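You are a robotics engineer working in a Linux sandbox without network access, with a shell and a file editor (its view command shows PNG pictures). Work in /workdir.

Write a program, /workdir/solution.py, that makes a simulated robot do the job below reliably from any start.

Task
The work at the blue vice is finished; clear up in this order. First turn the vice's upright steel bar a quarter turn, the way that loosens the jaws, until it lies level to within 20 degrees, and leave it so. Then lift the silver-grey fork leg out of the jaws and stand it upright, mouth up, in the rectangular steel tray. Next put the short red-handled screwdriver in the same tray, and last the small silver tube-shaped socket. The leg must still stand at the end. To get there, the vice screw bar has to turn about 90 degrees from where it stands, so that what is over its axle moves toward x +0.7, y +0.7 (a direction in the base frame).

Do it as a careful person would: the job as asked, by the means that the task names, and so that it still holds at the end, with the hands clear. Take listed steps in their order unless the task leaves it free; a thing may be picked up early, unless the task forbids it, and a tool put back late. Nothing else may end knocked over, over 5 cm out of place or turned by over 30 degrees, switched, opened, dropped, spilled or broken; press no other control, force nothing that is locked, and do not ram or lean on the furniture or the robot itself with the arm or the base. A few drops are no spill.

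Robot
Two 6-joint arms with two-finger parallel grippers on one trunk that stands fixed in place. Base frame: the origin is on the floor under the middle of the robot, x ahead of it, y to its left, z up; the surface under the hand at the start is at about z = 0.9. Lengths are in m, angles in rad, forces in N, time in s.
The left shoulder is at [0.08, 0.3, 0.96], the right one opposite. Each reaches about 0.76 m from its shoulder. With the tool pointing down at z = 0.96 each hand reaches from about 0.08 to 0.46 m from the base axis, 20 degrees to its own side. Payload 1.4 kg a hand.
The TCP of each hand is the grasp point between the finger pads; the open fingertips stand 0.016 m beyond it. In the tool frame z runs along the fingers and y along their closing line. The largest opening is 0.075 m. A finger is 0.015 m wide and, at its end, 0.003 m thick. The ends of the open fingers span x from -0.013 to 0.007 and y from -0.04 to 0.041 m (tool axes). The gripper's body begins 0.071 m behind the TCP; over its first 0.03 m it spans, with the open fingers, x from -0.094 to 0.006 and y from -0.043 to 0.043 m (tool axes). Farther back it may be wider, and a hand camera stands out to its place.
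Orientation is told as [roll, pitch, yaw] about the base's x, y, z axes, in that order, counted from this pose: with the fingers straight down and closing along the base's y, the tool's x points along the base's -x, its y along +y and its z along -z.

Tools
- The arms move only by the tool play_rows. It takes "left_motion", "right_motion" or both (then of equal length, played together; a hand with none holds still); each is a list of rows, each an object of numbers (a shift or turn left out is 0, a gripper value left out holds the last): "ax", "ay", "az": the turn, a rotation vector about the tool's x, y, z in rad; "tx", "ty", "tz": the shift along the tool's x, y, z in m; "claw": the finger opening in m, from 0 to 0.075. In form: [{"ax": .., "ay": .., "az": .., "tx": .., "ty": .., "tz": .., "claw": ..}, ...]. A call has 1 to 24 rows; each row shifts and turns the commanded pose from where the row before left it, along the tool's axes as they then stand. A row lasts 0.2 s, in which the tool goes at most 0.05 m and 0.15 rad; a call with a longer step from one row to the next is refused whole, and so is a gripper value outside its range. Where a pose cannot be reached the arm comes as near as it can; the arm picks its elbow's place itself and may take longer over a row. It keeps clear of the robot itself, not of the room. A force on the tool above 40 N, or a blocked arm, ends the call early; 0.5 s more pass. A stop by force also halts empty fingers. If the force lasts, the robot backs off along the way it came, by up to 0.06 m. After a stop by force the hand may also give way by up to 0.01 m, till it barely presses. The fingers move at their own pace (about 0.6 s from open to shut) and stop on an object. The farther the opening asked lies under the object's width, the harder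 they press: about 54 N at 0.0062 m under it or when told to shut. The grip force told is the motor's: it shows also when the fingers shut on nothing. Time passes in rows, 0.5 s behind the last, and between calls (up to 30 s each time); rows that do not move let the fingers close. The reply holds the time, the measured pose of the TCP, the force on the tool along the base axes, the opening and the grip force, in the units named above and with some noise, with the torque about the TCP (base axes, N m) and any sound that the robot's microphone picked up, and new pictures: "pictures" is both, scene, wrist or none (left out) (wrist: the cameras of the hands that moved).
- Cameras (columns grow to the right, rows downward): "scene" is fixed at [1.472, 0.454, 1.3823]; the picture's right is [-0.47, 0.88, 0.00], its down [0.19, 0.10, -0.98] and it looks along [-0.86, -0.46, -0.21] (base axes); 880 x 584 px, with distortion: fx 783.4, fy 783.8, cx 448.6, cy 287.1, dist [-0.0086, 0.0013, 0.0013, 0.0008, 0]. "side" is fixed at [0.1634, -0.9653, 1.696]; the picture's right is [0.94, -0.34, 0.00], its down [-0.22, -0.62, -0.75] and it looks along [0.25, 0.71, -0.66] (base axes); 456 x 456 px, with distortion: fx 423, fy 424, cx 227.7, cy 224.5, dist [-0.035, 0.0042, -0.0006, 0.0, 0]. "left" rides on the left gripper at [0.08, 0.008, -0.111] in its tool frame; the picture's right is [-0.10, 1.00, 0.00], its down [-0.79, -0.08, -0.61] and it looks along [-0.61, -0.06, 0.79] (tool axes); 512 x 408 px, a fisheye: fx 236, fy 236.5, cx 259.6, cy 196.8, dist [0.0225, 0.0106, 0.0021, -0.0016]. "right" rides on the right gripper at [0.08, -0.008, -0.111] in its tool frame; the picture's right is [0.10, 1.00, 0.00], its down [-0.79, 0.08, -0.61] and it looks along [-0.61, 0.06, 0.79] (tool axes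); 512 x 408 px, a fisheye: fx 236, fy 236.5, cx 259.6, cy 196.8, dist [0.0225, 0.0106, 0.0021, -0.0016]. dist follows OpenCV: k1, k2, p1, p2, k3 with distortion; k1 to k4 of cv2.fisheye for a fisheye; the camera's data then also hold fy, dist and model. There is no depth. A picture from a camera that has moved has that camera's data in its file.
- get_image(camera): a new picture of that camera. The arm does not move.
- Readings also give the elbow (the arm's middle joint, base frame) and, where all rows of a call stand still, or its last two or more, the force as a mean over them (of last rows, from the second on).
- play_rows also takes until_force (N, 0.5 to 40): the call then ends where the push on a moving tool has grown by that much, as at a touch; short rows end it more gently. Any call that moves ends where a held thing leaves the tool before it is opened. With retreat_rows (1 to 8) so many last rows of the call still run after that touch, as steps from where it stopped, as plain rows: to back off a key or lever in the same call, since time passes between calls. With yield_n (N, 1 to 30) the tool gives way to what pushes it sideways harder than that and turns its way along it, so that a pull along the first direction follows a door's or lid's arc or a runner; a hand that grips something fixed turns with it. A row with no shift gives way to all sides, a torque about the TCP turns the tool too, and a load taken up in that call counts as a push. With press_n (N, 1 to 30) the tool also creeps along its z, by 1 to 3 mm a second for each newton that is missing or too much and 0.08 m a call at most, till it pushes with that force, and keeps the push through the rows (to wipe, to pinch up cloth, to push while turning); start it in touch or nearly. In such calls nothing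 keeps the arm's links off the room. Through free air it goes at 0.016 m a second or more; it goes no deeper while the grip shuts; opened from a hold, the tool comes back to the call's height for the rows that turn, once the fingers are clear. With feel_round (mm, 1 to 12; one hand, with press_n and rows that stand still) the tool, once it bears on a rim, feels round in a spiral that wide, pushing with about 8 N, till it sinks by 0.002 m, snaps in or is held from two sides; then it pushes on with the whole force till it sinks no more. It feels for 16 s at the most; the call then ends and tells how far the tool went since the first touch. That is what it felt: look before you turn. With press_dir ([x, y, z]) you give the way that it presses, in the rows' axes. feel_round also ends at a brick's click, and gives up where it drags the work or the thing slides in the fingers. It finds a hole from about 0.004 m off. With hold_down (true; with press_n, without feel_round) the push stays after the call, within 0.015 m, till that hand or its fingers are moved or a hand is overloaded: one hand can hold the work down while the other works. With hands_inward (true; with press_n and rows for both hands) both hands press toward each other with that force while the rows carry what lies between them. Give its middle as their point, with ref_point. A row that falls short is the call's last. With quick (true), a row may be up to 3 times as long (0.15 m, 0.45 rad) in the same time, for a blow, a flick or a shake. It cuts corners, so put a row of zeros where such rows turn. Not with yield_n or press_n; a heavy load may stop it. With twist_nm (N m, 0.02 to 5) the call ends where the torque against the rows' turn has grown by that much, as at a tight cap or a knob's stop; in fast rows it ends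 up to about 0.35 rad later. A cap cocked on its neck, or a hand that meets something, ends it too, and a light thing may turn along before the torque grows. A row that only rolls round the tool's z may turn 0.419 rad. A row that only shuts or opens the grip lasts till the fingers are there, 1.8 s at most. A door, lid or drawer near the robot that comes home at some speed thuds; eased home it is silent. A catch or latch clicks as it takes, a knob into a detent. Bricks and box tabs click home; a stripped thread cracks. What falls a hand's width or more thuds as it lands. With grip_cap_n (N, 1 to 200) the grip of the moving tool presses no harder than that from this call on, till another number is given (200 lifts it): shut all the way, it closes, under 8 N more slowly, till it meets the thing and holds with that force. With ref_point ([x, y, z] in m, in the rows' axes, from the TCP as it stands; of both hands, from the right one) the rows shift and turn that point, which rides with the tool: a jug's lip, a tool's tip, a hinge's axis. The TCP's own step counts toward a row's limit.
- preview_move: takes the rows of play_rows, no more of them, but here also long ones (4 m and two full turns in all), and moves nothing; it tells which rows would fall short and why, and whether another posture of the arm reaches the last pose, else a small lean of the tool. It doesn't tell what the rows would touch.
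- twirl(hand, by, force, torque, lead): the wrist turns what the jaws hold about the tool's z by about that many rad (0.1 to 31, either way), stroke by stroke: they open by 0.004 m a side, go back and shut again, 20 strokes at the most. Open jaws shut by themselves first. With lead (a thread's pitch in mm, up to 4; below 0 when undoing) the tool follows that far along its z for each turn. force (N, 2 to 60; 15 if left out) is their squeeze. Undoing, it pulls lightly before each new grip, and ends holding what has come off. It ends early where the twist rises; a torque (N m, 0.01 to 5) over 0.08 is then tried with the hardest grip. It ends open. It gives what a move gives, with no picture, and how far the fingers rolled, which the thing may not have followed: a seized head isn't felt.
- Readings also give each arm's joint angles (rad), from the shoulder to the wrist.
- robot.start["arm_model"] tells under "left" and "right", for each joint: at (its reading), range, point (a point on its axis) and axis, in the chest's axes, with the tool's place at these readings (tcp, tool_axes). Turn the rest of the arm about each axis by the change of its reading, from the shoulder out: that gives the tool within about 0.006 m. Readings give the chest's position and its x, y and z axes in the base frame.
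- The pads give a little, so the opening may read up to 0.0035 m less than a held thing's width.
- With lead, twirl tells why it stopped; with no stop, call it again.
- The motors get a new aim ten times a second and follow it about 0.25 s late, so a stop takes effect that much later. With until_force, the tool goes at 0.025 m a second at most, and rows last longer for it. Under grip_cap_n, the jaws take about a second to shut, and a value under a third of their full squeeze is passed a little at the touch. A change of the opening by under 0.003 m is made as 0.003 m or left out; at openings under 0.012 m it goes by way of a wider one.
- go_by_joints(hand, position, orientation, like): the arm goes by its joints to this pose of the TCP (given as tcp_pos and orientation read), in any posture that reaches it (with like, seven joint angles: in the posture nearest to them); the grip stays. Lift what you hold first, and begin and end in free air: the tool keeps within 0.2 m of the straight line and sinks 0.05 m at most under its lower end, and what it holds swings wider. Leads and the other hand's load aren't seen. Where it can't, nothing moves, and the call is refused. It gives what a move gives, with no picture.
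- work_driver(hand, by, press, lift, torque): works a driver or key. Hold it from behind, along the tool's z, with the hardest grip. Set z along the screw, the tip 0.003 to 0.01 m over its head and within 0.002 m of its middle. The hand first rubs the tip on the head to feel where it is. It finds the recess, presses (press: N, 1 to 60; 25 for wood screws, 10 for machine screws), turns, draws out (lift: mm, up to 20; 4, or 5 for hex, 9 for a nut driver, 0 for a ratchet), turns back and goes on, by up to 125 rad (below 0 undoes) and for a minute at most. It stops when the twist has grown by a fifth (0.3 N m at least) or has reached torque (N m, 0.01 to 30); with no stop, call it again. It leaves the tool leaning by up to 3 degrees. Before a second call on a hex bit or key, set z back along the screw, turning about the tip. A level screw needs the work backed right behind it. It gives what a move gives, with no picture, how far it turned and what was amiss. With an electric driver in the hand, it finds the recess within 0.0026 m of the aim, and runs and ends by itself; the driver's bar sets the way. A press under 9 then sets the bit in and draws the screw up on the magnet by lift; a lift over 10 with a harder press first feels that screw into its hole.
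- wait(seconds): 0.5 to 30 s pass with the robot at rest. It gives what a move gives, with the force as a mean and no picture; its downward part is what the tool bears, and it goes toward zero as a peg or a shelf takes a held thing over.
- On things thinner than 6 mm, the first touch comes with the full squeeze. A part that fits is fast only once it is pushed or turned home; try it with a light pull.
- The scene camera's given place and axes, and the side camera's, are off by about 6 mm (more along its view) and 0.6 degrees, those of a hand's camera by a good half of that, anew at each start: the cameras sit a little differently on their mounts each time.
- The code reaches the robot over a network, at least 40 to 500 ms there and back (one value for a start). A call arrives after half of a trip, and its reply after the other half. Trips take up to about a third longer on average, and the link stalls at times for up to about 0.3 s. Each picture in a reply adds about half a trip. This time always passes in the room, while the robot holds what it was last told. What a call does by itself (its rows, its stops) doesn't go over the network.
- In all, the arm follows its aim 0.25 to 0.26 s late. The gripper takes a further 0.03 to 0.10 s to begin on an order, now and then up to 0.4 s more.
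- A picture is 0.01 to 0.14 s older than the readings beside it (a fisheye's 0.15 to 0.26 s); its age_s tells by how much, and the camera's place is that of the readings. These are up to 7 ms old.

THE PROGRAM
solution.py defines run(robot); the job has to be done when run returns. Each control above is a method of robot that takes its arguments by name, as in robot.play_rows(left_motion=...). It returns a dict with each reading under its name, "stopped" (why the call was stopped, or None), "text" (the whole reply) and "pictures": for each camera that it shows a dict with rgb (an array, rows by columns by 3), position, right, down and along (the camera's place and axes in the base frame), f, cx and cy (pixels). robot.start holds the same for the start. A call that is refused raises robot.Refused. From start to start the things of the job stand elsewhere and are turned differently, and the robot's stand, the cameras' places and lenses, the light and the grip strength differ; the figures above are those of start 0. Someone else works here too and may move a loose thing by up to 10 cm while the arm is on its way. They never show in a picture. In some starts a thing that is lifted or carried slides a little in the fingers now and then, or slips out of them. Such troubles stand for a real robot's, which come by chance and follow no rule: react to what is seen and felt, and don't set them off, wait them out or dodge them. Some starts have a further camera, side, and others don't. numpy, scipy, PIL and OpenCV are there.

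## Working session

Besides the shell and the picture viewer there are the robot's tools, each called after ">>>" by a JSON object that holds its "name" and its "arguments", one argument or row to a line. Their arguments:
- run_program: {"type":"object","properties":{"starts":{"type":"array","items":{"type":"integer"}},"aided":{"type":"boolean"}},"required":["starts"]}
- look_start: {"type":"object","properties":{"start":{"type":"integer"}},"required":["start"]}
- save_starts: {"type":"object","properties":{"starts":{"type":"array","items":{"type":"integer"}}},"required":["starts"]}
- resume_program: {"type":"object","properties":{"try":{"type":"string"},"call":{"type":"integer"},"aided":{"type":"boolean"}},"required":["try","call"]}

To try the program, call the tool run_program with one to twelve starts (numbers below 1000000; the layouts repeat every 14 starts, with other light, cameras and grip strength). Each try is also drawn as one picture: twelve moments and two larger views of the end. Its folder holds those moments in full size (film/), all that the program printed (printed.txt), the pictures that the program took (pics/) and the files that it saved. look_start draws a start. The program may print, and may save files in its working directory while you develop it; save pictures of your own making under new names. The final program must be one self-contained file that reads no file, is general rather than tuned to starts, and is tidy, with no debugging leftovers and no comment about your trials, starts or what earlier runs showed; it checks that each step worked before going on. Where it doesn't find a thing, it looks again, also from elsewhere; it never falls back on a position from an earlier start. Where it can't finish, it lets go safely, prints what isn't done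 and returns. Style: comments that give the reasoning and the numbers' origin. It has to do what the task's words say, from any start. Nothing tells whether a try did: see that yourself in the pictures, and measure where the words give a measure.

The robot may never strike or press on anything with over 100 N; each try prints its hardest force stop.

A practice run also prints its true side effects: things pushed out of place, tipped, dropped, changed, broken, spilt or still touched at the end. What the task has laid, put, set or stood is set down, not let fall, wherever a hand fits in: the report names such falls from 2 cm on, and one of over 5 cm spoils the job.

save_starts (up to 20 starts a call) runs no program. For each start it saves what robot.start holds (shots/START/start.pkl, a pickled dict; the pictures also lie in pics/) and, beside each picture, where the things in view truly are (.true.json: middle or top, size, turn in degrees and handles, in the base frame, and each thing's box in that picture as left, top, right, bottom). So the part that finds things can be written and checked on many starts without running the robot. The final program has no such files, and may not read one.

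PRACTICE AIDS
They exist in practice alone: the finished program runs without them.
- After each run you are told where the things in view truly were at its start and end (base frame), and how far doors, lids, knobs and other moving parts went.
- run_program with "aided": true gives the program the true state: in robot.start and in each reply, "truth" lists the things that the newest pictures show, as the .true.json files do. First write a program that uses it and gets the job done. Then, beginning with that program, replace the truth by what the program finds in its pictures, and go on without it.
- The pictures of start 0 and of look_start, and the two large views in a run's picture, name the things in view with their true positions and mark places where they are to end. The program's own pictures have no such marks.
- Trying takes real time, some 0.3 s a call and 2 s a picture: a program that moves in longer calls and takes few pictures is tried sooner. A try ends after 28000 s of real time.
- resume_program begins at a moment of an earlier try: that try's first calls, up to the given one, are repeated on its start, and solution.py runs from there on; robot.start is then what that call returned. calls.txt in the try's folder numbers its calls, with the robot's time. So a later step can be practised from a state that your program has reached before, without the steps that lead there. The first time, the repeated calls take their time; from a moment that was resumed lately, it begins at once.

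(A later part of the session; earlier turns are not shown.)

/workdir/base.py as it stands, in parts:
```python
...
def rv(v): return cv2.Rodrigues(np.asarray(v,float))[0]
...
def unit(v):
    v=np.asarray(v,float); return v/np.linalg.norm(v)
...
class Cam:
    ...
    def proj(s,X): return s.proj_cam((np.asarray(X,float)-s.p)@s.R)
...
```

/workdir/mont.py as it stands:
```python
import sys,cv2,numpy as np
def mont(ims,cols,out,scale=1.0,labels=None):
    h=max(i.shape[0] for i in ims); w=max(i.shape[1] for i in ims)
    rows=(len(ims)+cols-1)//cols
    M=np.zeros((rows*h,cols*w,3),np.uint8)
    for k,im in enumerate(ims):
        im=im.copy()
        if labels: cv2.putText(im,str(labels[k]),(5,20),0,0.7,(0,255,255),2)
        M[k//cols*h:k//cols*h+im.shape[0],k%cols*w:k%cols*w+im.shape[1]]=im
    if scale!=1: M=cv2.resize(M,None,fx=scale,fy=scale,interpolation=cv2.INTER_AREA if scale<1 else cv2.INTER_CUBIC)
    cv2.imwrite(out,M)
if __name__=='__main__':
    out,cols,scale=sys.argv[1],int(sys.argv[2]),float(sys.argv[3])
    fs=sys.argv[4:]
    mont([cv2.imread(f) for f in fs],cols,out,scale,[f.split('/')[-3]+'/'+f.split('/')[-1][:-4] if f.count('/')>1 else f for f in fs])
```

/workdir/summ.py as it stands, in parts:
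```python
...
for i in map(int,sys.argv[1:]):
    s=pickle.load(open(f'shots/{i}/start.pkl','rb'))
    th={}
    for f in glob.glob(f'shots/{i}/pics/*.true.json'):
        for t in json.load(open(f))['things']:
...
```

>>> {"name": "run_program", "arguments": {
  "starts": [1],
  "aided": true
}}

```text
start 1: the program ran to its end; ended at 55 s after 67 calls; force stops 0; side effects: none; picture: runs/002_start1/film.png
truly, at the start (base frame, m): vice screw bar middle [0.389, 0.27, 0.946], turned to 2250.0 degrees (shut 0.0, open 200.0); fork leg middle [0.481, 0.27, 1.124], turned 0.0 degrees; small steel tray top [0.64, 0.041, 0.904], turned 75.0 degrees; red screwdriver middle [0.674, -0.192, 0.912], turned -13.0 degrees; small steel tray middle [0.64, 0.041, 0.916], turned 75.0 degrees; 16 mm socket middle [0.62, -0.381, 0.916], turned 118.0 degrees; vice jaw middle [0.464, 0.27, 0.97], slid to 0.0375 (shut 0.0, open 0.08); oil bottle cap middle [0.46, 0.68, 0.935], turned -20.0 degrees; fork oil bottle middle [0.46, 0.68, 0.845], turned -20.0 degrees; new oil seal middle [0.17, 0.63, 0.755], turned 0.0 degrees; open grease tub middle [0.58, 0.68, 0.768], turned 0.0 degrees; new oil seal middle [0.12, 0.63, 0.755], turned 0.0 degrees; dust seal middle [0.175, 0.69, 0.756], turned 0.0 degrees; dust seal middle [0.12, 0.69, 0.756], turned 0.0 degrees; fork cap bolt middle [0.17, 0.745, 0.761], turned 0.0 degrees; left workbench drawer middle [0.695, -0.021, 0.778], slid to 0.0 (shut 0.0, open 0.415)
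truly, at the end (base frame, m): vice screw bar middle [0.389, 0.27, 0.946], turned to 2250.0 degrees (shut 0.0, open 200.0); fork leg middle [0.481, 0.27, 1.124], turned 0.0 degrees; small steel tray top [0.64, 0.041, 0.904], turned 75.0 degrees; red screwdriver middle [0.674, -0.192, 0.912], turned -13.0 degrees; small steel tray middle [0.64, 0.041, 0.916], turned 75.0 degrees; 16 mm socket middle [0.62, -0.381, 0.916], turned 118.0 degrees; vice jaw middle [0.464, 0.27, 0.97], slid to 0.0375 (shut 0.0, open 0.08)
truly, parts that move: vice screw bar turns from 0 (shut) to 200 (open) degrees: 2250 at the start, 2250 to 2250 on the way, 2250 at the end; vice jaw slides from 0 (shut) to 80 (open) mm: 37.5 at the start, 37.5 to 37.5 on the way, 37.5 at the end; left workbench drawer slides from 0 (shut) to 415 (open) mm: 0 at the start, 0 to 0 on the way, 0 at the end; degreaser bottle trigger turns from 0 (shut) to 20 (open) degrees: -0 at the start, -0 to -0 on the way, -0 at the end; spare battery release key turns from 0 (shut) to 12 (open) degrees: -0 at the start, -0 to -0 on the way, -0 at the end
ight t 28.9 p [ 0.4993 -0.3007  1.0951] err [-0.7 -0.7 -4.9] [0.1 0.3 0.1] F [3.5, 0.1, 2.6] None
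look right t 30.2 p [ 0.5472 -0.3003  1.0009] err [-2.8 -0.3  0.9] [ 0.  -0.8  0. ] F [-5.7, -0.5, -2.3] None
wait right t 31.3 p [ 0.5472 -0.3003  1.0013] err [-2.8 -0.3  1.3] [ 0.  -0.8  0.1] F [-4.9, 0.0, -1.1] None
look right t 33.3 p [ 0.4475 -0.0992  1.0958] err [-2.5  0.8 -4.2] [ 0.3 -0.3 -0.2] F [-3.1, -1.9, -4.7] None
wait right t 34.4 p [ 0.4474 -0.0992  1.0956] err [-2.6  0.8 -4.4] [ 0.3 -0.3 -0.2] F [-3.6, -1.5, -3.0] None
look right t 35.8 p [ 0.5468 -0.0491  1.0489] err [-3.2  0.9 -1.1] [ 0.2 -0.4 -0.3] F [-5.1, -1.9, -2.3] None
wait right t 36.9 p [ 0.5469 -0.0493  1.049 ] err [-3.1  0.7 -1. ] [ 0.2 -0.4 -0.4] F [-5.2, -2.0, -3.1] None
look right t 38.5 p [ 0.4004 -0.      1.0962] err [ 0.4 -0.  -3.8] [-0.3 -0.  -0.4] F [5.6, 3.8, 3.6] None
wait right t 39.6 p [ 0.3998 -0.0005  1.0954] err [-0.2 -0.5 -4.6] [-0.4  0.1 -0.3] F [3.2, 1.9, 1.6] None
taken dict_keys(['stopped', 'text', 'taken', 'truth', 'pictures'])
back right t 42.1 p [ 0.3975 -0.2993  1.0961] err [-2.5  0.7 -3.9] [ 0.1 -0.5 -0.2] F [-3.9, 1.2, -6.0] None
l left t 42.8 p [0.3573 0.4105 1.0214] err [ 77.3  10.5 -28.6] [  0.3  -1.2 -15.1] F [-0.4, -0.1, 0.4] None
look left t 44.6 p [0.3292 0.3167 1.0704] err [ 49.2  16.7 -29.6] [  0.5  -0.5 -14.8] F [3.8, 2.4, 3.7] None
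wait left t 45.6 p [0.3292 0.3159 1.07  ] err [ 49.2  15.9 -30. ] [  0.4  -0.5 -14.9] F [2.4, 1.2, 2.9] None
look left t 46.7 p [0.3427 0.2911 1.023 ] err [ 42.7  11.1 -27. ] [  0.4  -1.  -15. ] F [3.5, 0.4, 4.4] None
wait left t 47.7 p [0.3426 0.2906 1.0229] err [ 42.6  10.6 -27.1] [  0.5  -0.9 -14.9] F [1.0, 0.6, 1.9] None
look left t 49.0 p [0.367  0.2725 1.1159] err [ 37.    2.5 -34.1] [  0.4   0.1 -14.8] F [-1.9, 0.8, -3.4] None
wait left t 50.0 p [0.367  0.2702 1.1162] err [ 37.    0.2 -33.8] [  0.3   0.  -14.9] F [-0.6, -0.3, -1.2] None
look left t 51.7 p [0.3684 0.2704 1.1229] err [ 38.4   0.4 -27.1] [  0.2  -0.9 -14.8] F [2.4, -1.9, 3.2] None
wait left t 52.7 p [0.3684 0.2705 1.1228] err [ 38.4   0.5 -27.2] [  0.2  -0.9 -14.8] F [2.4, -1.3, 2.2] None
look left t 53.8 p [0.4238 0.256  1.1167] err [ 33.8 -14.  -33.3] [  0.   -0.6 -14.9] F [-4.0, 0.4, -3.0] None
wait left t 54.8 p [0.4238 0.2556 1.1166] err [ 33.8 -14.4 -33.4] [  0.   -0.6 -14.9] F [-2.5, 1.6, -1.0] None
left hand would fall short: row 1 (row 1: the arm is stretched; short by 0.134 m and 0.0 rad; no clear posture reaches the last pose from here)
```

```bash
cd /workdir; ls runs/002_start1 runs/002_start1/pics; head -70 runs/002_start1/printed.txt | cut -c1-170; head -5 runs/002_start1/calls.txt
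```

```text
runs/002_start1:
calls.txt
film
film.png
log.pkl
pics
printed.txt
solution.py

runs/002_start1/pics:
000_left.json
000_left.png
000_right.json
000_right.png
000_scene.json
000_scene.png
000_side.json
000_side.png
031_right.json
031_right.png
034_right.json
034_right.png
037_right.json
037_right.png
041_right.json
041_right.png
044_right.json
044_right.png
048_right.json
048_right.png
051_right.json
051_right.png
055_right.json
055_right.png
061_left.json
061_left.png
064_left.json
064_left.png
068_left.json
068_left.png
071_left.json
071_left.png
074_left.json
074_left.png
075_scene.json
075_scene.png
up left t 1.4 p [0.3496 0.4095 1.011 ] err [ 0.1 -1.1 -5.3] [-0.2  0.8 -0. ] F [-0.7, -0.8, -2.4] None
time: 1.4
left_tcp_pos: [0.3496, 0.4095, 1.011]
left_orientation: [-0.005, 0.002, 0.002]
left_force: [-0.7, -0.8, -2.4]
left_moment: [0.0, -0.01, 0.04]
left_grip_width: 0.0751
left_finger_force: 0.1
left_joint angles: [-0.319, 0.319, 0.0, 1.33, 1.496, 1.566, -0.319]
left_elbow: [0.1581, 0.332, 1.211]
right_tcp_pos: [0.3969, -0.3002, 0.8844]
right_orientation: [0.007, 0.0, 0.0]
right_force: [0.0, -0.4, 0.6]
right_moment: [-0.03, -0.01, 0.02]
right_grip_width: 0.0751
right_finger_force: 0.0
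right_joint angles: [-0.003, 0.468, 0.0, 1.628, 1.045, 1.564, -0.003]
right_elbow: [0.1991, -0.3011, 1.1963]
left joints allow a turn about the tool's z of: [1.745, -2.443]
chest position: [-0.0, -0.0, 0.9601]
chest axes: [[1.0, 0.0, 0.0], [0.0, 1.0, 0.0], [0.0, 0.0, 1.0]]
zero left t 2.1 p [0.3497 0.4096 1.011 ] err [ 0.2 -1.  -5.3] [-0.2  0.8 -0. ] F [-0.3, -0.6, -2.7] None
zero left t 2.9 p [0.3497 0.4096 1.0111] err [ 0.2 -1.  -5.2] [-0.2  0.8 -0. ] F [0.7, -0.7, -1.4] None
zero left t 3.7 p [0.3497 0.4096 1.0111] err [ 0.2 -1.  -5.2] [-0.2  0.8 -0. ] F [-0.4, -0.2, -1.2] None
x2 left t 4.4 p [0.3512 0.4101 1.0134] err [-0.3 -0.5 -2.9] [-0.1  0.3 -0. ] F [-1.2, -1.6, -2.7] None
x2 left t 5.2 p [0.353  0.4101 1.0162] err [-0.5 -0.5 -0.1] [ 0.1 -0.2 -0.1] F [-5.5, -2.0, -3.6] None
x2 left t 6.0 p [0.3545 0.4108 1.0167] err [-1.   0.2  0.4] [ 0.1 -0.3 -0.1] F [-6.9, -2.9, -3.9] None
x2 left t 6.7 p [0.3565 0.4104 1.0167] err [-1.  -0.2  0.4] [ 0.1 -0.2 -0.2] F [-4.2, -1.2, -2.2] None
z2 left t 7.5 p [0.3563 0.411  1.019 ] err [-1.2  0.4  0.7] [ 0.1 -0.3 -0.1] F [-4.5, -1.9, -3.0] None
z2 left t 8.3 p [0.3567 0.4107 1.0209] err [-0.8  0.1  0.6] [ 0.1 -0.3 -0.2] F [-4.2, -2.0, -2.3] None
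z2 left t 9.0 p [0.3567 0.4105 1.0212] err [-0.8 -0.1 -1.1] [ 0.1 -0.3 -0.2] F [-2.7, -1.2, -1.4] None
z2 left t 9.8 p [0.3569 0.4109 1.0214] err [-0.6  0.3 -2.9] [ 0.2 -0.5 -0.1] F [3.4, 1.4, 0.9] None
up right t 11.2 p [ 0.3686 -0.3012  1.0087] err [ 1.7 -1.2 -5.7] [ 0.   0.8 -0.1] F [-2.4, 0.3, -4.1] None
time: 11.2
left_tcp_pos: [0.357, 0.4105, 1.0213]
left_orientation: [0.002, -0.019, -0.002]
left_force: [0.6, -0.2, -0.5]
left_moment: [0.02, 0.0, 0.01]
left_grip_width: 0.0751
left_finger_force: 0.1
left_joint angles: [-0.316, 0.337, 0.0, 1.26, 1.524, 1.566, -0.318]
left_elbow: [0.162, 0.333, 1.2091]
right_tcp_pos: [0.3686, -0.3012, 1.0087]
right_orientation: [0.007, 0.014, -0.002]
right_force: [-2.4, 0.3, -4.1]
right_moment: [0.02, -0.06, -0.03]
right_grip_width: 0.0751
right_finger_force: 0.0
right_joint angles: [-0.007, 0.335, 0.0, 1.319, 1.501, 1.564, -0.005]
right_elbow: [0.1669, -0.301, 1.2091]
right joints allow a turn about the tool's z of: [2.094, -2.094]
chest position: [-0.0, -0.0, 0.9601]
chest axes: [[1.0, 0.0, 0.0], [0.0, 1.0, 0.0], [0.0, 0.0, 1.0]]
zero right t 11.9 p [ 0.3688 -0.3013  1.0089] err [ 1.9 -1.3 -5.5] [ 0.   0.8 -0.1] F [-0.7, 0.0, -1.9] None
zero right t 12.7 p [ 0.3688 -0.3013  1.009 ] err [ 1.9 -1.3 -5.4] [ 0.   0.8 -0.1] F [-0.8, 1.6, -1.2] None
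zero right t 13.4 p [ 0.3688 -0.3013  1.009 ] err [ 1.9 -1.3 -5.4] [ 0.   0.8 -0.1] F [-0.4, 0.9, -1.9] None
x2 right t 14.2 p [ 0.3696 -0.3008  1.0112] err [ 0.7 -0.8 -3.2] [-0.   0.5  0. ] F [-4.6, 1.4, -4.0] None
x2 right t 15.0 p [ 0.3707 -0.3011  1.0118] err [-0.2 -1.1 -2.6] [ 0.   0.2 -0.1] F [-2.0, 0.1, -2.6] None
x2 right t 15.7 p [ 0.3728 -0.3009  1.0155] err [-0.1 -0.9  1.1] [-0.  -0.4 -0. ] F [-5.5, 0.5, -1.8] None
x2 right t 16.5 p [ 0.3743 -0.301   1.0153] err [-0.6 -1.   0.9] [-0.  -0.3  0. ] F [-4.1, 0.4, -1.9] None
z2 right t 17.2 p [ 0.3746 -0.3007  1.017 ] err [-0.3 -0.7  0.6] [-0.1 -0.4 -0. ] F [-3.8, 0.0, -2.1] None
z2 right t 18.0 p [ 0.3739 -0.3007  1.0185] err [-1.  -0.7  0.1] [-0.  -0.3  0. ] F [-4.2, 0.4, -1.8] None
z2 right t 18.8 p [ 0.3737 -0.3006  1.0186] err [-1.2 -0.6 -1.8] [-0.  -0.3  0. ] F [-1.4, -0.2, -1.4] None
z2 right t 19.5 p [ 0.3737 -0.3006  1.0186] err [-1.2 -0.6 -3.8] [-0.  -0.3  0. ] F [-0.6, -0.9, -1.5] None
look right t 21.1 p [ 0.3986 -0.2999  1.0958] err [-1.4  0.1 -4.2] [ 0.1  0.4 -0. ] F [6.0, -0.6, 4.7] None
wait right t 22.2 p [ 0.3986 -0.2998  1.0958] err [-1.4  0.2 -4.2] [0.1 0.4 0.1] F [3.3, -1.0, 2.9] None
look right t 23.4 p [ 0.446  -0.2998  1.1466] err [-4.   0.2 -3.4] [0.2 0.2 0. ] F [-5.0, -0.5, -6.3] None
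wait right t 24.4 p [ 0.446  -0.2997  1.1468] err [-4.   0.3 -3.2] [ 0.1  0.2 -0.1] F [-3.3, -1.1, -3.3] None
look right t 25.5 p [ 0.4978 -0.3     1.1031] err [-2.2  0.   3.1] [ 0.2 -0.7 -0.1] F [2.1, 0.0, 4.6] None
wait right t 26.5 p [ 0.4977 -0.3001  1.103 ] err [-2.3 -0.1  3. ] [ 0.2 -0.7 -0.1] F [0.2, -1.3, 2.8] None
1 1.4 s play_rows
2 2.1 s play_rows
3 2.9 s play_rows
4 3.7 s play_rows
5 4.4 s play_rows
```

```bash
cd /workdir; python3 mont.py tmp/a.png 4 0.95 runs/002_start1/pics/0{31,34,37,41,44,48,51,55}_right.png runs/002_start1/pics/0{61,64,71,74}_left.png; python3 - <<'E'
from base import *
L=pickle.load(open('runs/002_start1/log.pkl','rb'))
for l in L:
    if l[0]=='l': print(l[2]['text'][:400], list(l[2].keys()))
r=[l for l in L if l[0]=='img'][4][2]
print(r['truth'])
E
```

```text
time: 42.8
left_tcp_pos: [0.3573, 0.4105, 1.0214]
left_orientation: [0.002, -0.021, -0.002]
left_force: [-0.4, -0.1, 0.4]
left_moment: [0.01, -0.03, 0.02]
left_grip_width: 0.0751
left_finger_force: 0.1
left_joint angles: [-0.316, 0.337, 0.0, 1.26, 1.524, 1.566, -0.318]
left_elbow: [0.162, 0.333, 1.2091]
left hand out of reach, approached as far as the arm can: row 1 (row 1: joint 4 at its end (1 i ['stopped', 'text', 'time', 'left_tcp_pos', 'left_orientation', 'left_force', 'left_moment', 'left_grip_width', 'left_finger_force', 'left_joint angles', 'left_elbow', 'left hand out of reach, approached as far as the arm can', 'right_tcp_pos', 'right_orientation', 'right_force', 'right_moment', 'right_grip_width', 'right_finger_force', 'right_joint angles', 'right_elbow', "left joints allow a turn about the tool's z of", 'chest position', 'chest axes', 'truth', 'pictures']
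[{'name': 'vice screw bar', 'centre': [0.389, 0.27, 0.946], 'handles': [[0.387, 0.27, 0.946]], 'moves': 'turns', 'axis': [-1.0, 0.0, 0.0], 'pivot': [0.405, 0.27, 0.946], 'now': 2250.0, 'shut_open': [0.0, 200.0]}, {'name': 'fork leg', 'centre': [0.481, 0.27, 1.124], 'size': [0.049, 0.088, 0.324], 'yaw': 0.0, 'tilt': 0, 'foot_top_z': [0.962, 1.286]}, {'name': 'small steel tray', 'top': [0.64, 0.041, 0.904], 'size': [0.153, 0.229], 'yaw': 75.0}, {'name': 'red screwdriver', 'centre': [0.674, -0.192, 0.912], 'size': [0.11, 0.024, 0.024], 'yaw': -13.0, 'tilt': 0, 'foot_top_z': [0.9, 0.924]}, {'name': 'small steel tray', 'centre': [0.64, 0.041, 0.916], 'size': [0.205, 0.281, 0.033], 'yaw': 75.0, 'tilt': 0, 'foot_top_z': [0.9, 0.933]}, {'name': '16 mm socket', 'centre': [0.62, -0.381, 0.916], 'size': [0.023, 0.023, 0.032], 'yaw': 118.0, 'tilt': 0, 'foot_top_z': [0.9, 0.932]}, {'name': 'vice jaw', 'centre': [0.464, 0.27, 0.97], 'moves': 'slides', 'axis': [-1.0, 0.0, 0.0], 'now': 0.0375, 'shut_open': [0.0, 0.08]}, {'name': 'oil bottle cap', 'centre': [0.46, 0.68, 0.935], 'size': [0.035, 0.034, 0.016], 'yaw': -20.0, 'tilt': 0, 'foot_top_z': [0.927, 0.943]}, {'name': 'spare battery release key', 'centre': [0.85, -0.254, 0.959], 'moves': 'turns', 'axis': [1.0, 0.0, 0.0], 'pivot': [0.85, -0.252, 0.969], 'now': -0.0, 'shut_open': [0.0, 12.0]}, {'name': 'spare battery', 'centre': [0.85, -0.2, 0.97], 'size': [0.105, 0.066, 0.05], 'yaw': -90.0, 'tilt': 0, 'foot_top_z': [0.945, 0.995]}, {'name': 'battery charger', 'centre': [0.85, -0.2, 0.926], 'size': [0.15, 0.12, 0.053], 'yaw': -90.0, 'tilt': 0, 'foot_top_z': [0.9, 0.953]}, {'name': 'fork oil bottle', 'centre': [0.46, 0.68, 0.845], 'size': [0.07, 0.07, 0.19], 'yaw': -20.0, 'tilt': 0, 'foot_top_z': [0.75, 0.94]}, {'name': 'wire brush', 'centre':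 [0.695, -0.591, 0.92], 'size': [0.266, 0.03, 0.04], 'yaw': 0.0, 'tilt': 0, 'foot_top_z': [0.9, 0.94], 'handles': [[0.619, -0.591, 0.933]]}, {'name': 'left workbench drawer', 'centre': [0.695, -0.021, 0.778], 'handles': [[0.513, -0.021, 0.798]], 'moves': 'slides', 'axis': [-1.0, 0.0, 0.0], 'now': 0.0, 'shut_open': [0.0, 0.415]}, {'name': 'new oil seal', 'centre': [0.17, 0.63, 0.755], 'size': [0.036, 0.036, 0.01], 'yaw': 0.0, 'tilt': 0, 'foot_top_z': [0.75, 0.759]}, {'name': 'new oil seal', 'centre': [0.12, 0.63, 0.755], 'size': [0.036, 0.036, 0.01], 'yaw': 0.0, 'tilt': 0, 'foot_top_z': [0.75, 0.759]}]
```

View /workdir/tmp/a.png

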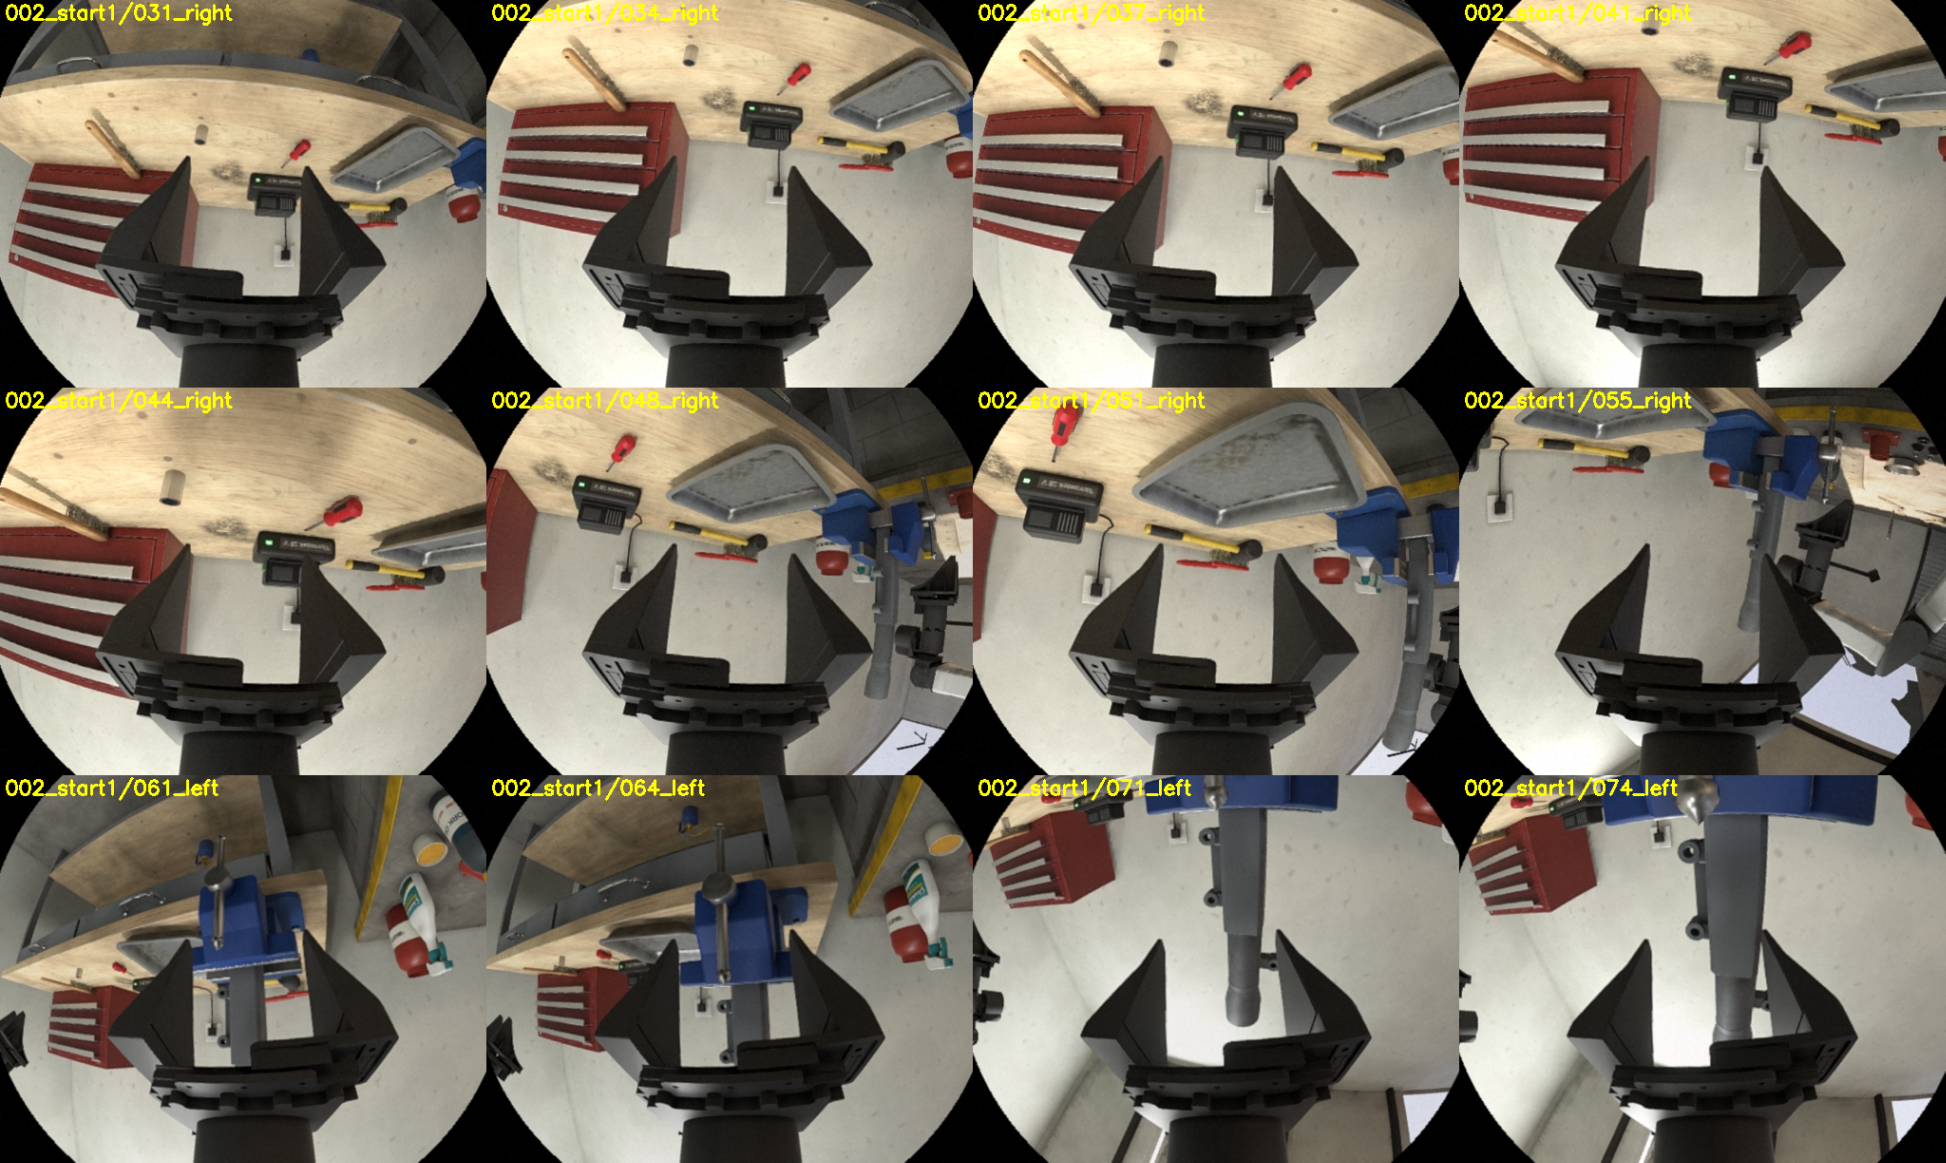

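```bash
cd /workdir; cat > dev.py <<'E'
from base import *
import json,glob
from mont import mont
def load(i):
    s=pickle.load(open(f'shots/{i}/start.pkl','rb')); th={}
    for f in glob.glob(f'shots/{i}/pics/*.true.json'):
        for t in json.load(open(f))['things']:
            if 'top' not in t: th[t['name']]=t
    return s,th
def truthd(l): return {t['name']:t for t in l if 'top' not in t}
def viceframe(th):
    t=th['fork leg']; return np.array([t['centre'][0],t['centre'][1],0.9]),rv([0,0,np.radians(t['yaw'])])
def rect(cam,o,u,v,ur,vr,res=0.0004,grid=0.01):
    a=np.arange(ur[0],ur[1],res);b=np.arange(vr[1],vr[0],-res)
    X=o+a[None,:,None]*u+b[:,None,None]*v
    uv=cam.proj(X).astype(np.float32)
    im=cv2.remap(np.ascontiguousarray(cam.rgb[...,::-1]),uv[...,0],uv[...,1],cv2.INTER_CUBIC)
    im=(255*(im/255.)**0.75).astype(np.uint8)
    ov=im.copy()
    for g in np.arange(np.ceil(ur[0]/grid),ur[1]/grid):
        x=int(round((g*grid-ur[0])/res)); cv2.line(ov,(x,0),(x,len(b)),(0,255,255) if g%5==0 else (0,200,0),1)
    for g in np.arange(np.ceil(vr[0]/grid),vr[1]/grid):
        y=int(round((vr[1]-g*grid)/res)); cv2.line(ov,(0,y),(len(a),y),(0,255,255) if g%5==0 else (0,200,0),1)
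    im=cv2.addWeighted(im,0.75,ov,0.25,0)
    for g in np.arange(np.ceil(ur[0]/grid),ur[1]/grid):
        if g%5==0: cv2.putText(im,str(int(g*grid*1000)),(int((g*grid-ur[0])/res),len(b)-4),0,0.45,(0,0,255),1)
    for g in np.arange(np.ceil(vr[0]/grid),vr[1]/grid):
        if g%5==0: cv2.putText(im,str(int(g*grid*1000)),(0,int((vr[1]-g*grid)/res)),0,0.45,(0,0,255),1)
    return im
E
python3 - <<'E'
from dev import *
ims=[]
for i in (6,3,0):
    s,th=load(i);o,R=viceframe(th);c=Cam(s['pictures']['scene'])
    print((c.p-o)@R)
    ims.append(rect(c,o,R[:,0],R[:,2],(-0.12,0.15),(-0.05,0.40),0.00045))
mont(ims,3,'tmp/a.png')
E
```

```text
[ 0.2292 -1.0402  0.4243]
[0.1481 0.5485 0.5637]
[0.239  1.0423 0.4823]
```

View /workdir/tmp/a.png

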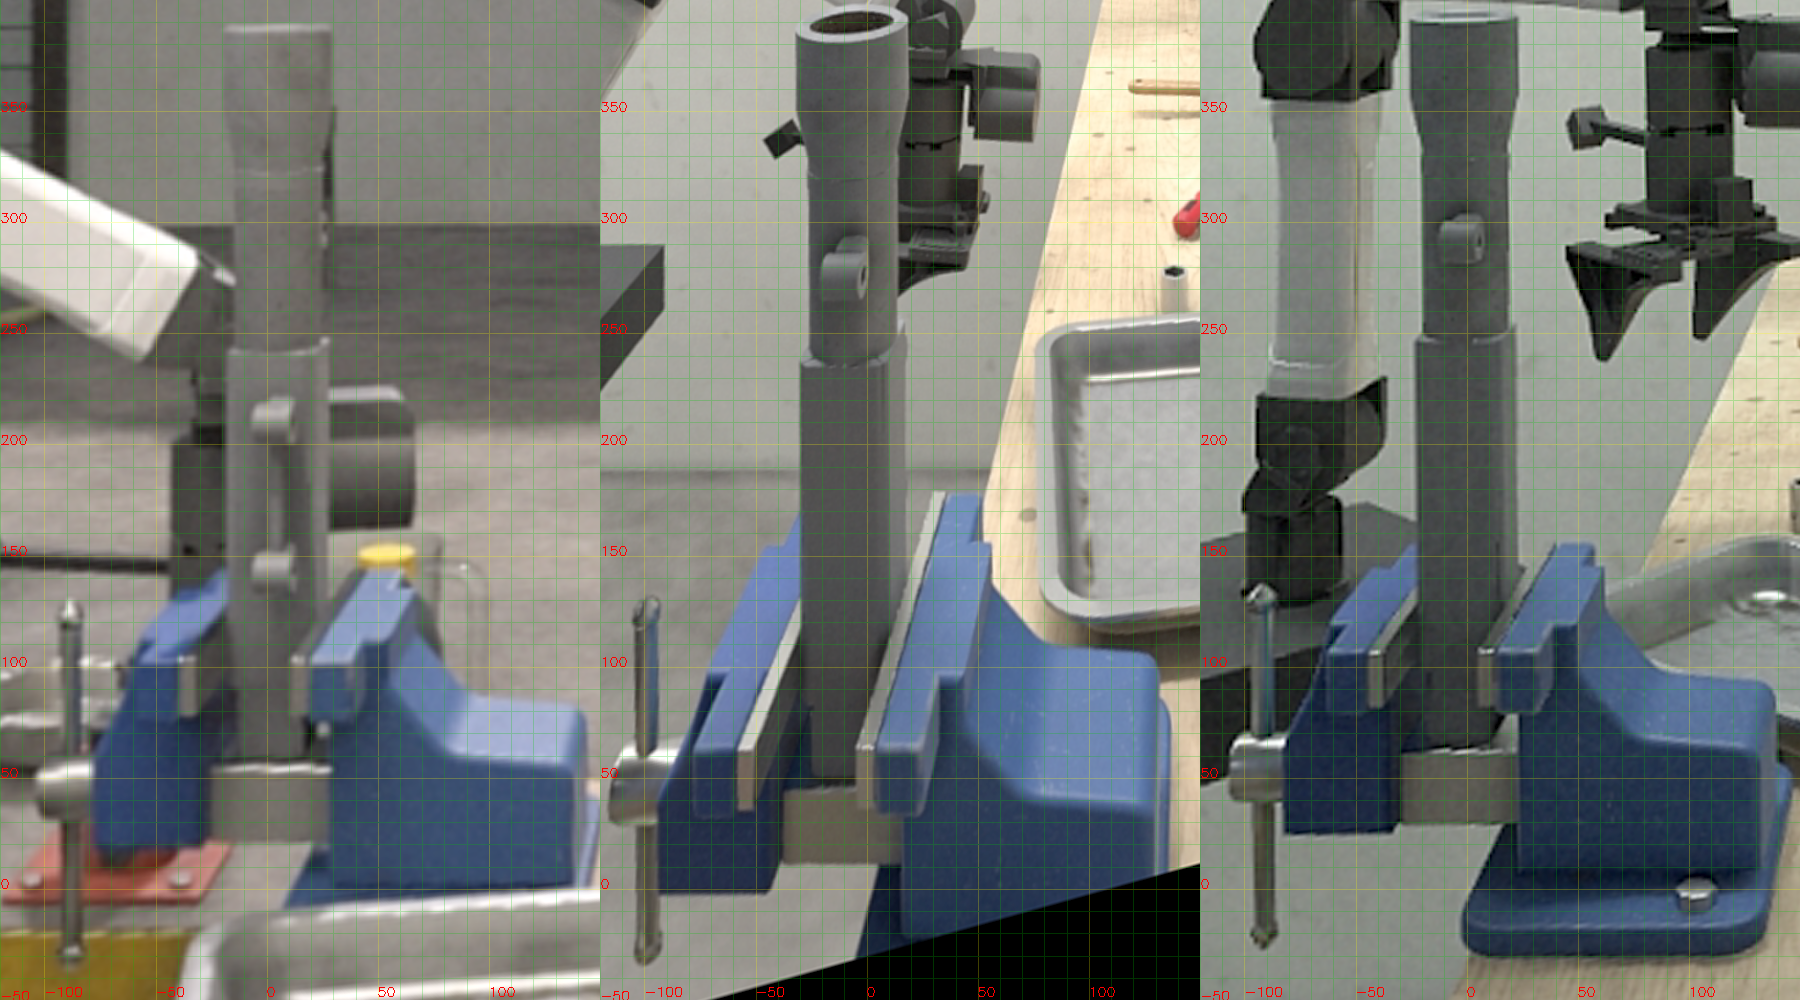

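```bash
cd /workdir; python3 - <<'E'
from dev import *
ims=[]
for i,cam in ((12,'scene'),(6,'side'),(17,'scene')):
    s,th=load(i);t=th['small steel tray'];o=np.array(t['centre'][:2]+[0.933]);R=rv([0,0,np.radians(t['yaw'])]);c=Cam(s['pictures'][cam])
    print((c.p-o)@R)
    ims.append(rect(c,o,R[:,0],R[:,1],(-0.135,0.135),(-0.17,0.17),0.00045))
for i,cam in ((6,'scene'),(13,'scene'),(4,'scene')):
    s,th=load(i);t=th['red screwdriver'];o=np.array(t['centre']);R=rv([0,0,np.radians(t['yaw'])]);c=Cam(s['pictures'][cam])
    a=rect(c,o,R[:,0],R[:,1],(-0.075,0.075),(-0.04,0.04),0.00025)
    t=th['16 mm socket'];o=np.array(t['centre']);d=unit(np.cross(o-c.p,[0,0,1]))
    b=rect(c,o,d,np.array([0,0,1]),(-0.075,0.075),(-0.04,0.04),0.00025)
    ims.append(np.r_[a,b])
mont(ims,3,'tmp/a.png',0.9)
E
```

```text
[0.0181 0.8256 0.5492]
[0.9026 0.2555 0.9277]
[ 0.1463 -0.786   0.5586]
```

View /workdir/tmp/a.png

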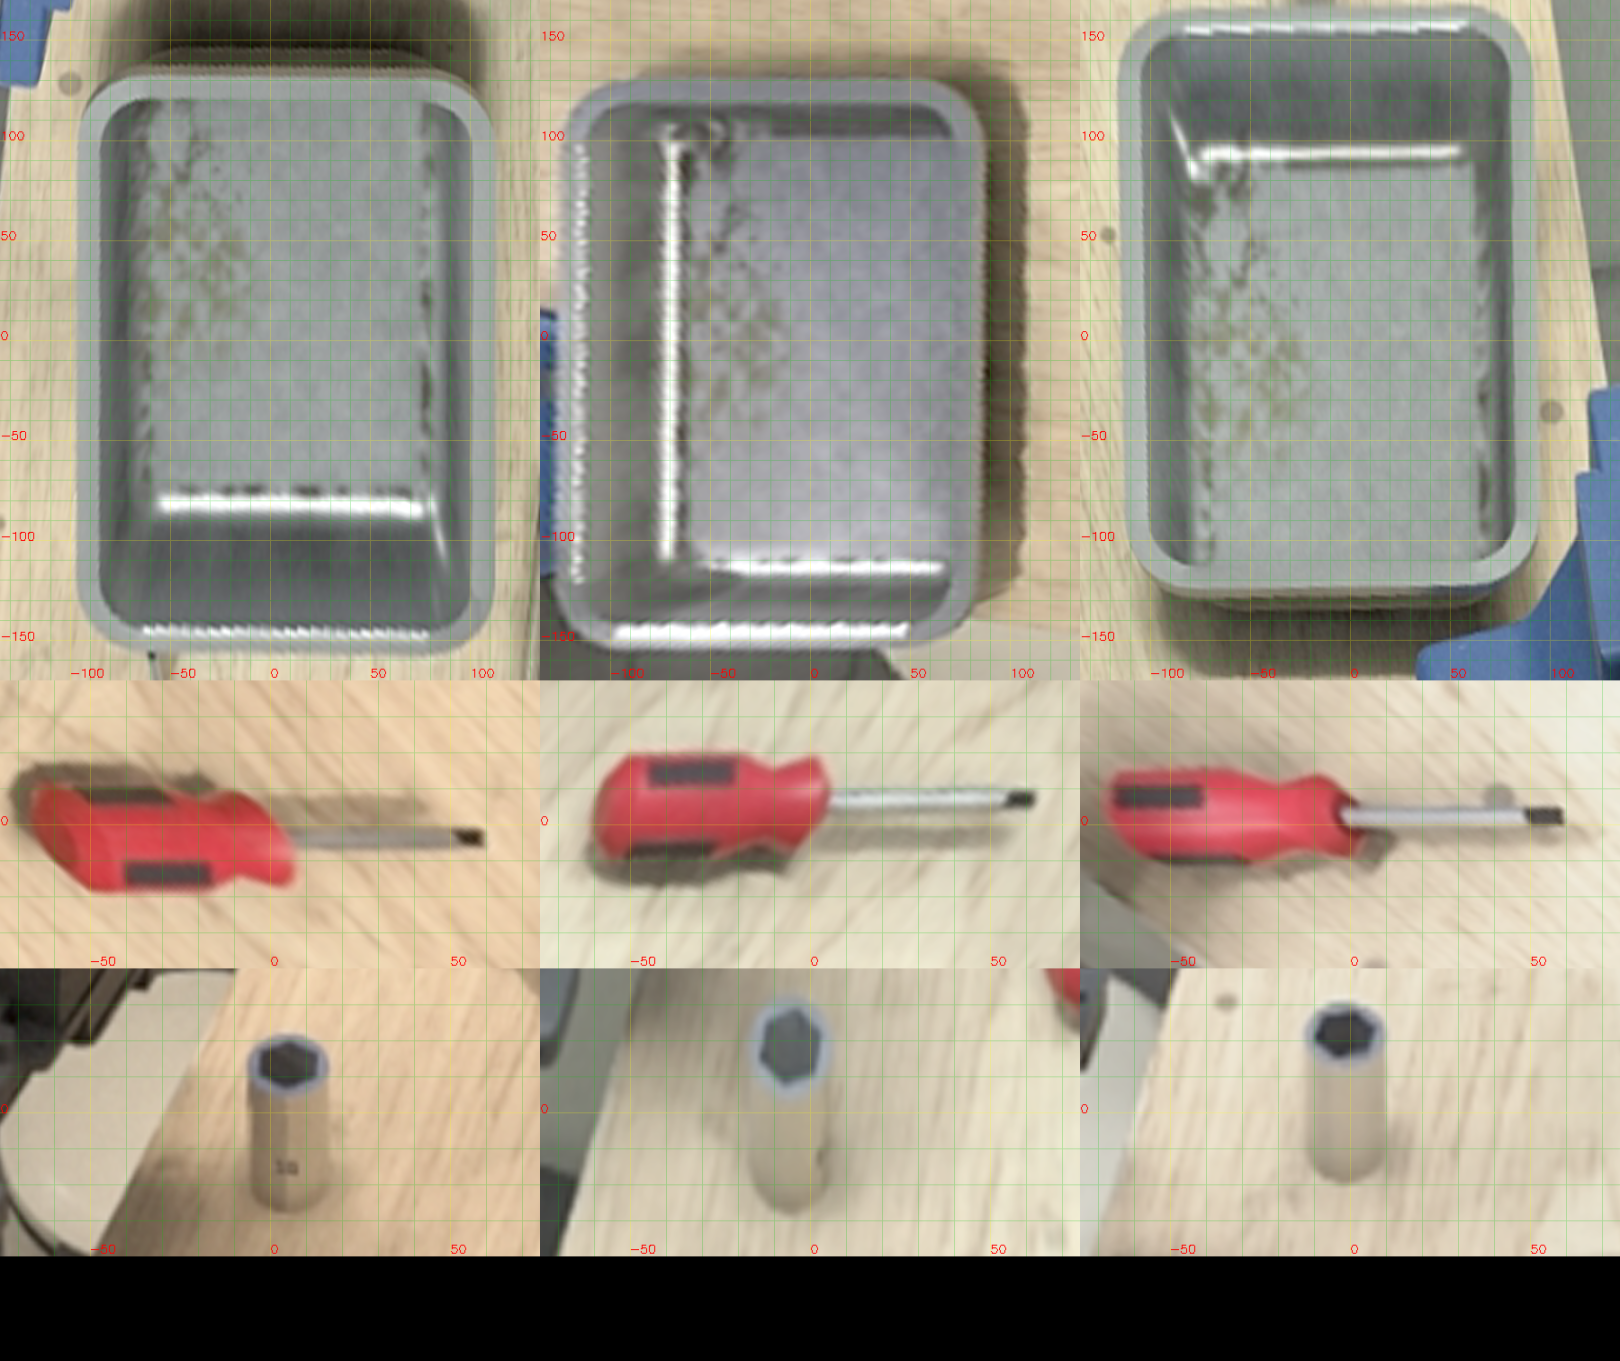

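```bash
cd /workdir; cat >> dev.py <<'E'
def rrect(a,b,r,n=8):
    P=[]
    for k,(sx,sy) in enumerate([(1,1),(-1,1),(-1,-1),(1,-1)]):
        for t in np.linspace(0,np.pi/2,n)+k*np.pi/2: P.append([sx*(a-r)+r*np.cos(t),sy*(b-r)+r*np.sin(t)])
    return np.array(P)
def dens(P,closed=True,n=10):
    P=np.asarray(P,float)
    if closed: P=np.r_[P,P[:1]]
    return np.concatenate([np.linspace(a,b,n) for a,b in zip(P[:-1],P[1:])])
def overlay(cam,th,s=1):
    im=cv2.resize(cam.rgb[...,::-1],None,fx=s,fy=s,interpolation=cv2.INTER_CUBIC)
    def pl(P,col=(0,255,0)):
        if (((P-cam.p)@cam.R)[:,2]<0.01).any(): return
        cv2.polylines(im,[(((cam.proj(P)+0.5)*s-0.5)*16).astype(np.int32)],False,col,1,cv2.LINE_AA,4)
    if 'small steel tray' in th:
        t=th['small steel tray'];P=np.c_[rrect(.1025,.1405,.035),np.zeros(32)]@rv([0,0,np.radians(t['yaw'])]).T+(t['centre'][:2]+[0.933]); pl(dens(P))
    a=np.linspace(0,6.3,20)
    if '16 mm socket' in th:
        t=th['16 mm socket']; pl(np.c_[.0115*np.cos(a),.0115*np.sin(a),0*a+.016]+t['centre'])
    if 'red screwdriver' in th:
        t=th['red screwdriver'];d=rv([0,0,np.radians(t['yaw'])])[:,0]*.055;pl(dens([t['centre']-d,t['centre']+d],False))
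    if 'fork leg' in th:
        o,R=viceframe(th)
        pl(dens([[0,0,.062],[0,0,.386]],False)@R.T+o);pl(np.c_[.0245*np.cos(a),.0245*np.sin(a),0*a+.386]+o)
        pl(dens([[-.093,0,-.037],[-.093,0,.129]],False)@R.T+o)
    return im
E
python3 - <<'E'
from dev import *
L=pickle.load(open('runs/002_start1/log.pkl','rb'));s,th=load(1)
ims=[overlay(Cam(l[2]['pictures'][l[1]]),th) for l in L if l[0]=='img' and l[1]!='scene']
mont([ims[i] for i in (0,1,4,5,6,7,9,11)],4,'tmp/a.png',0.95)
E
```

```text
(no output)
```

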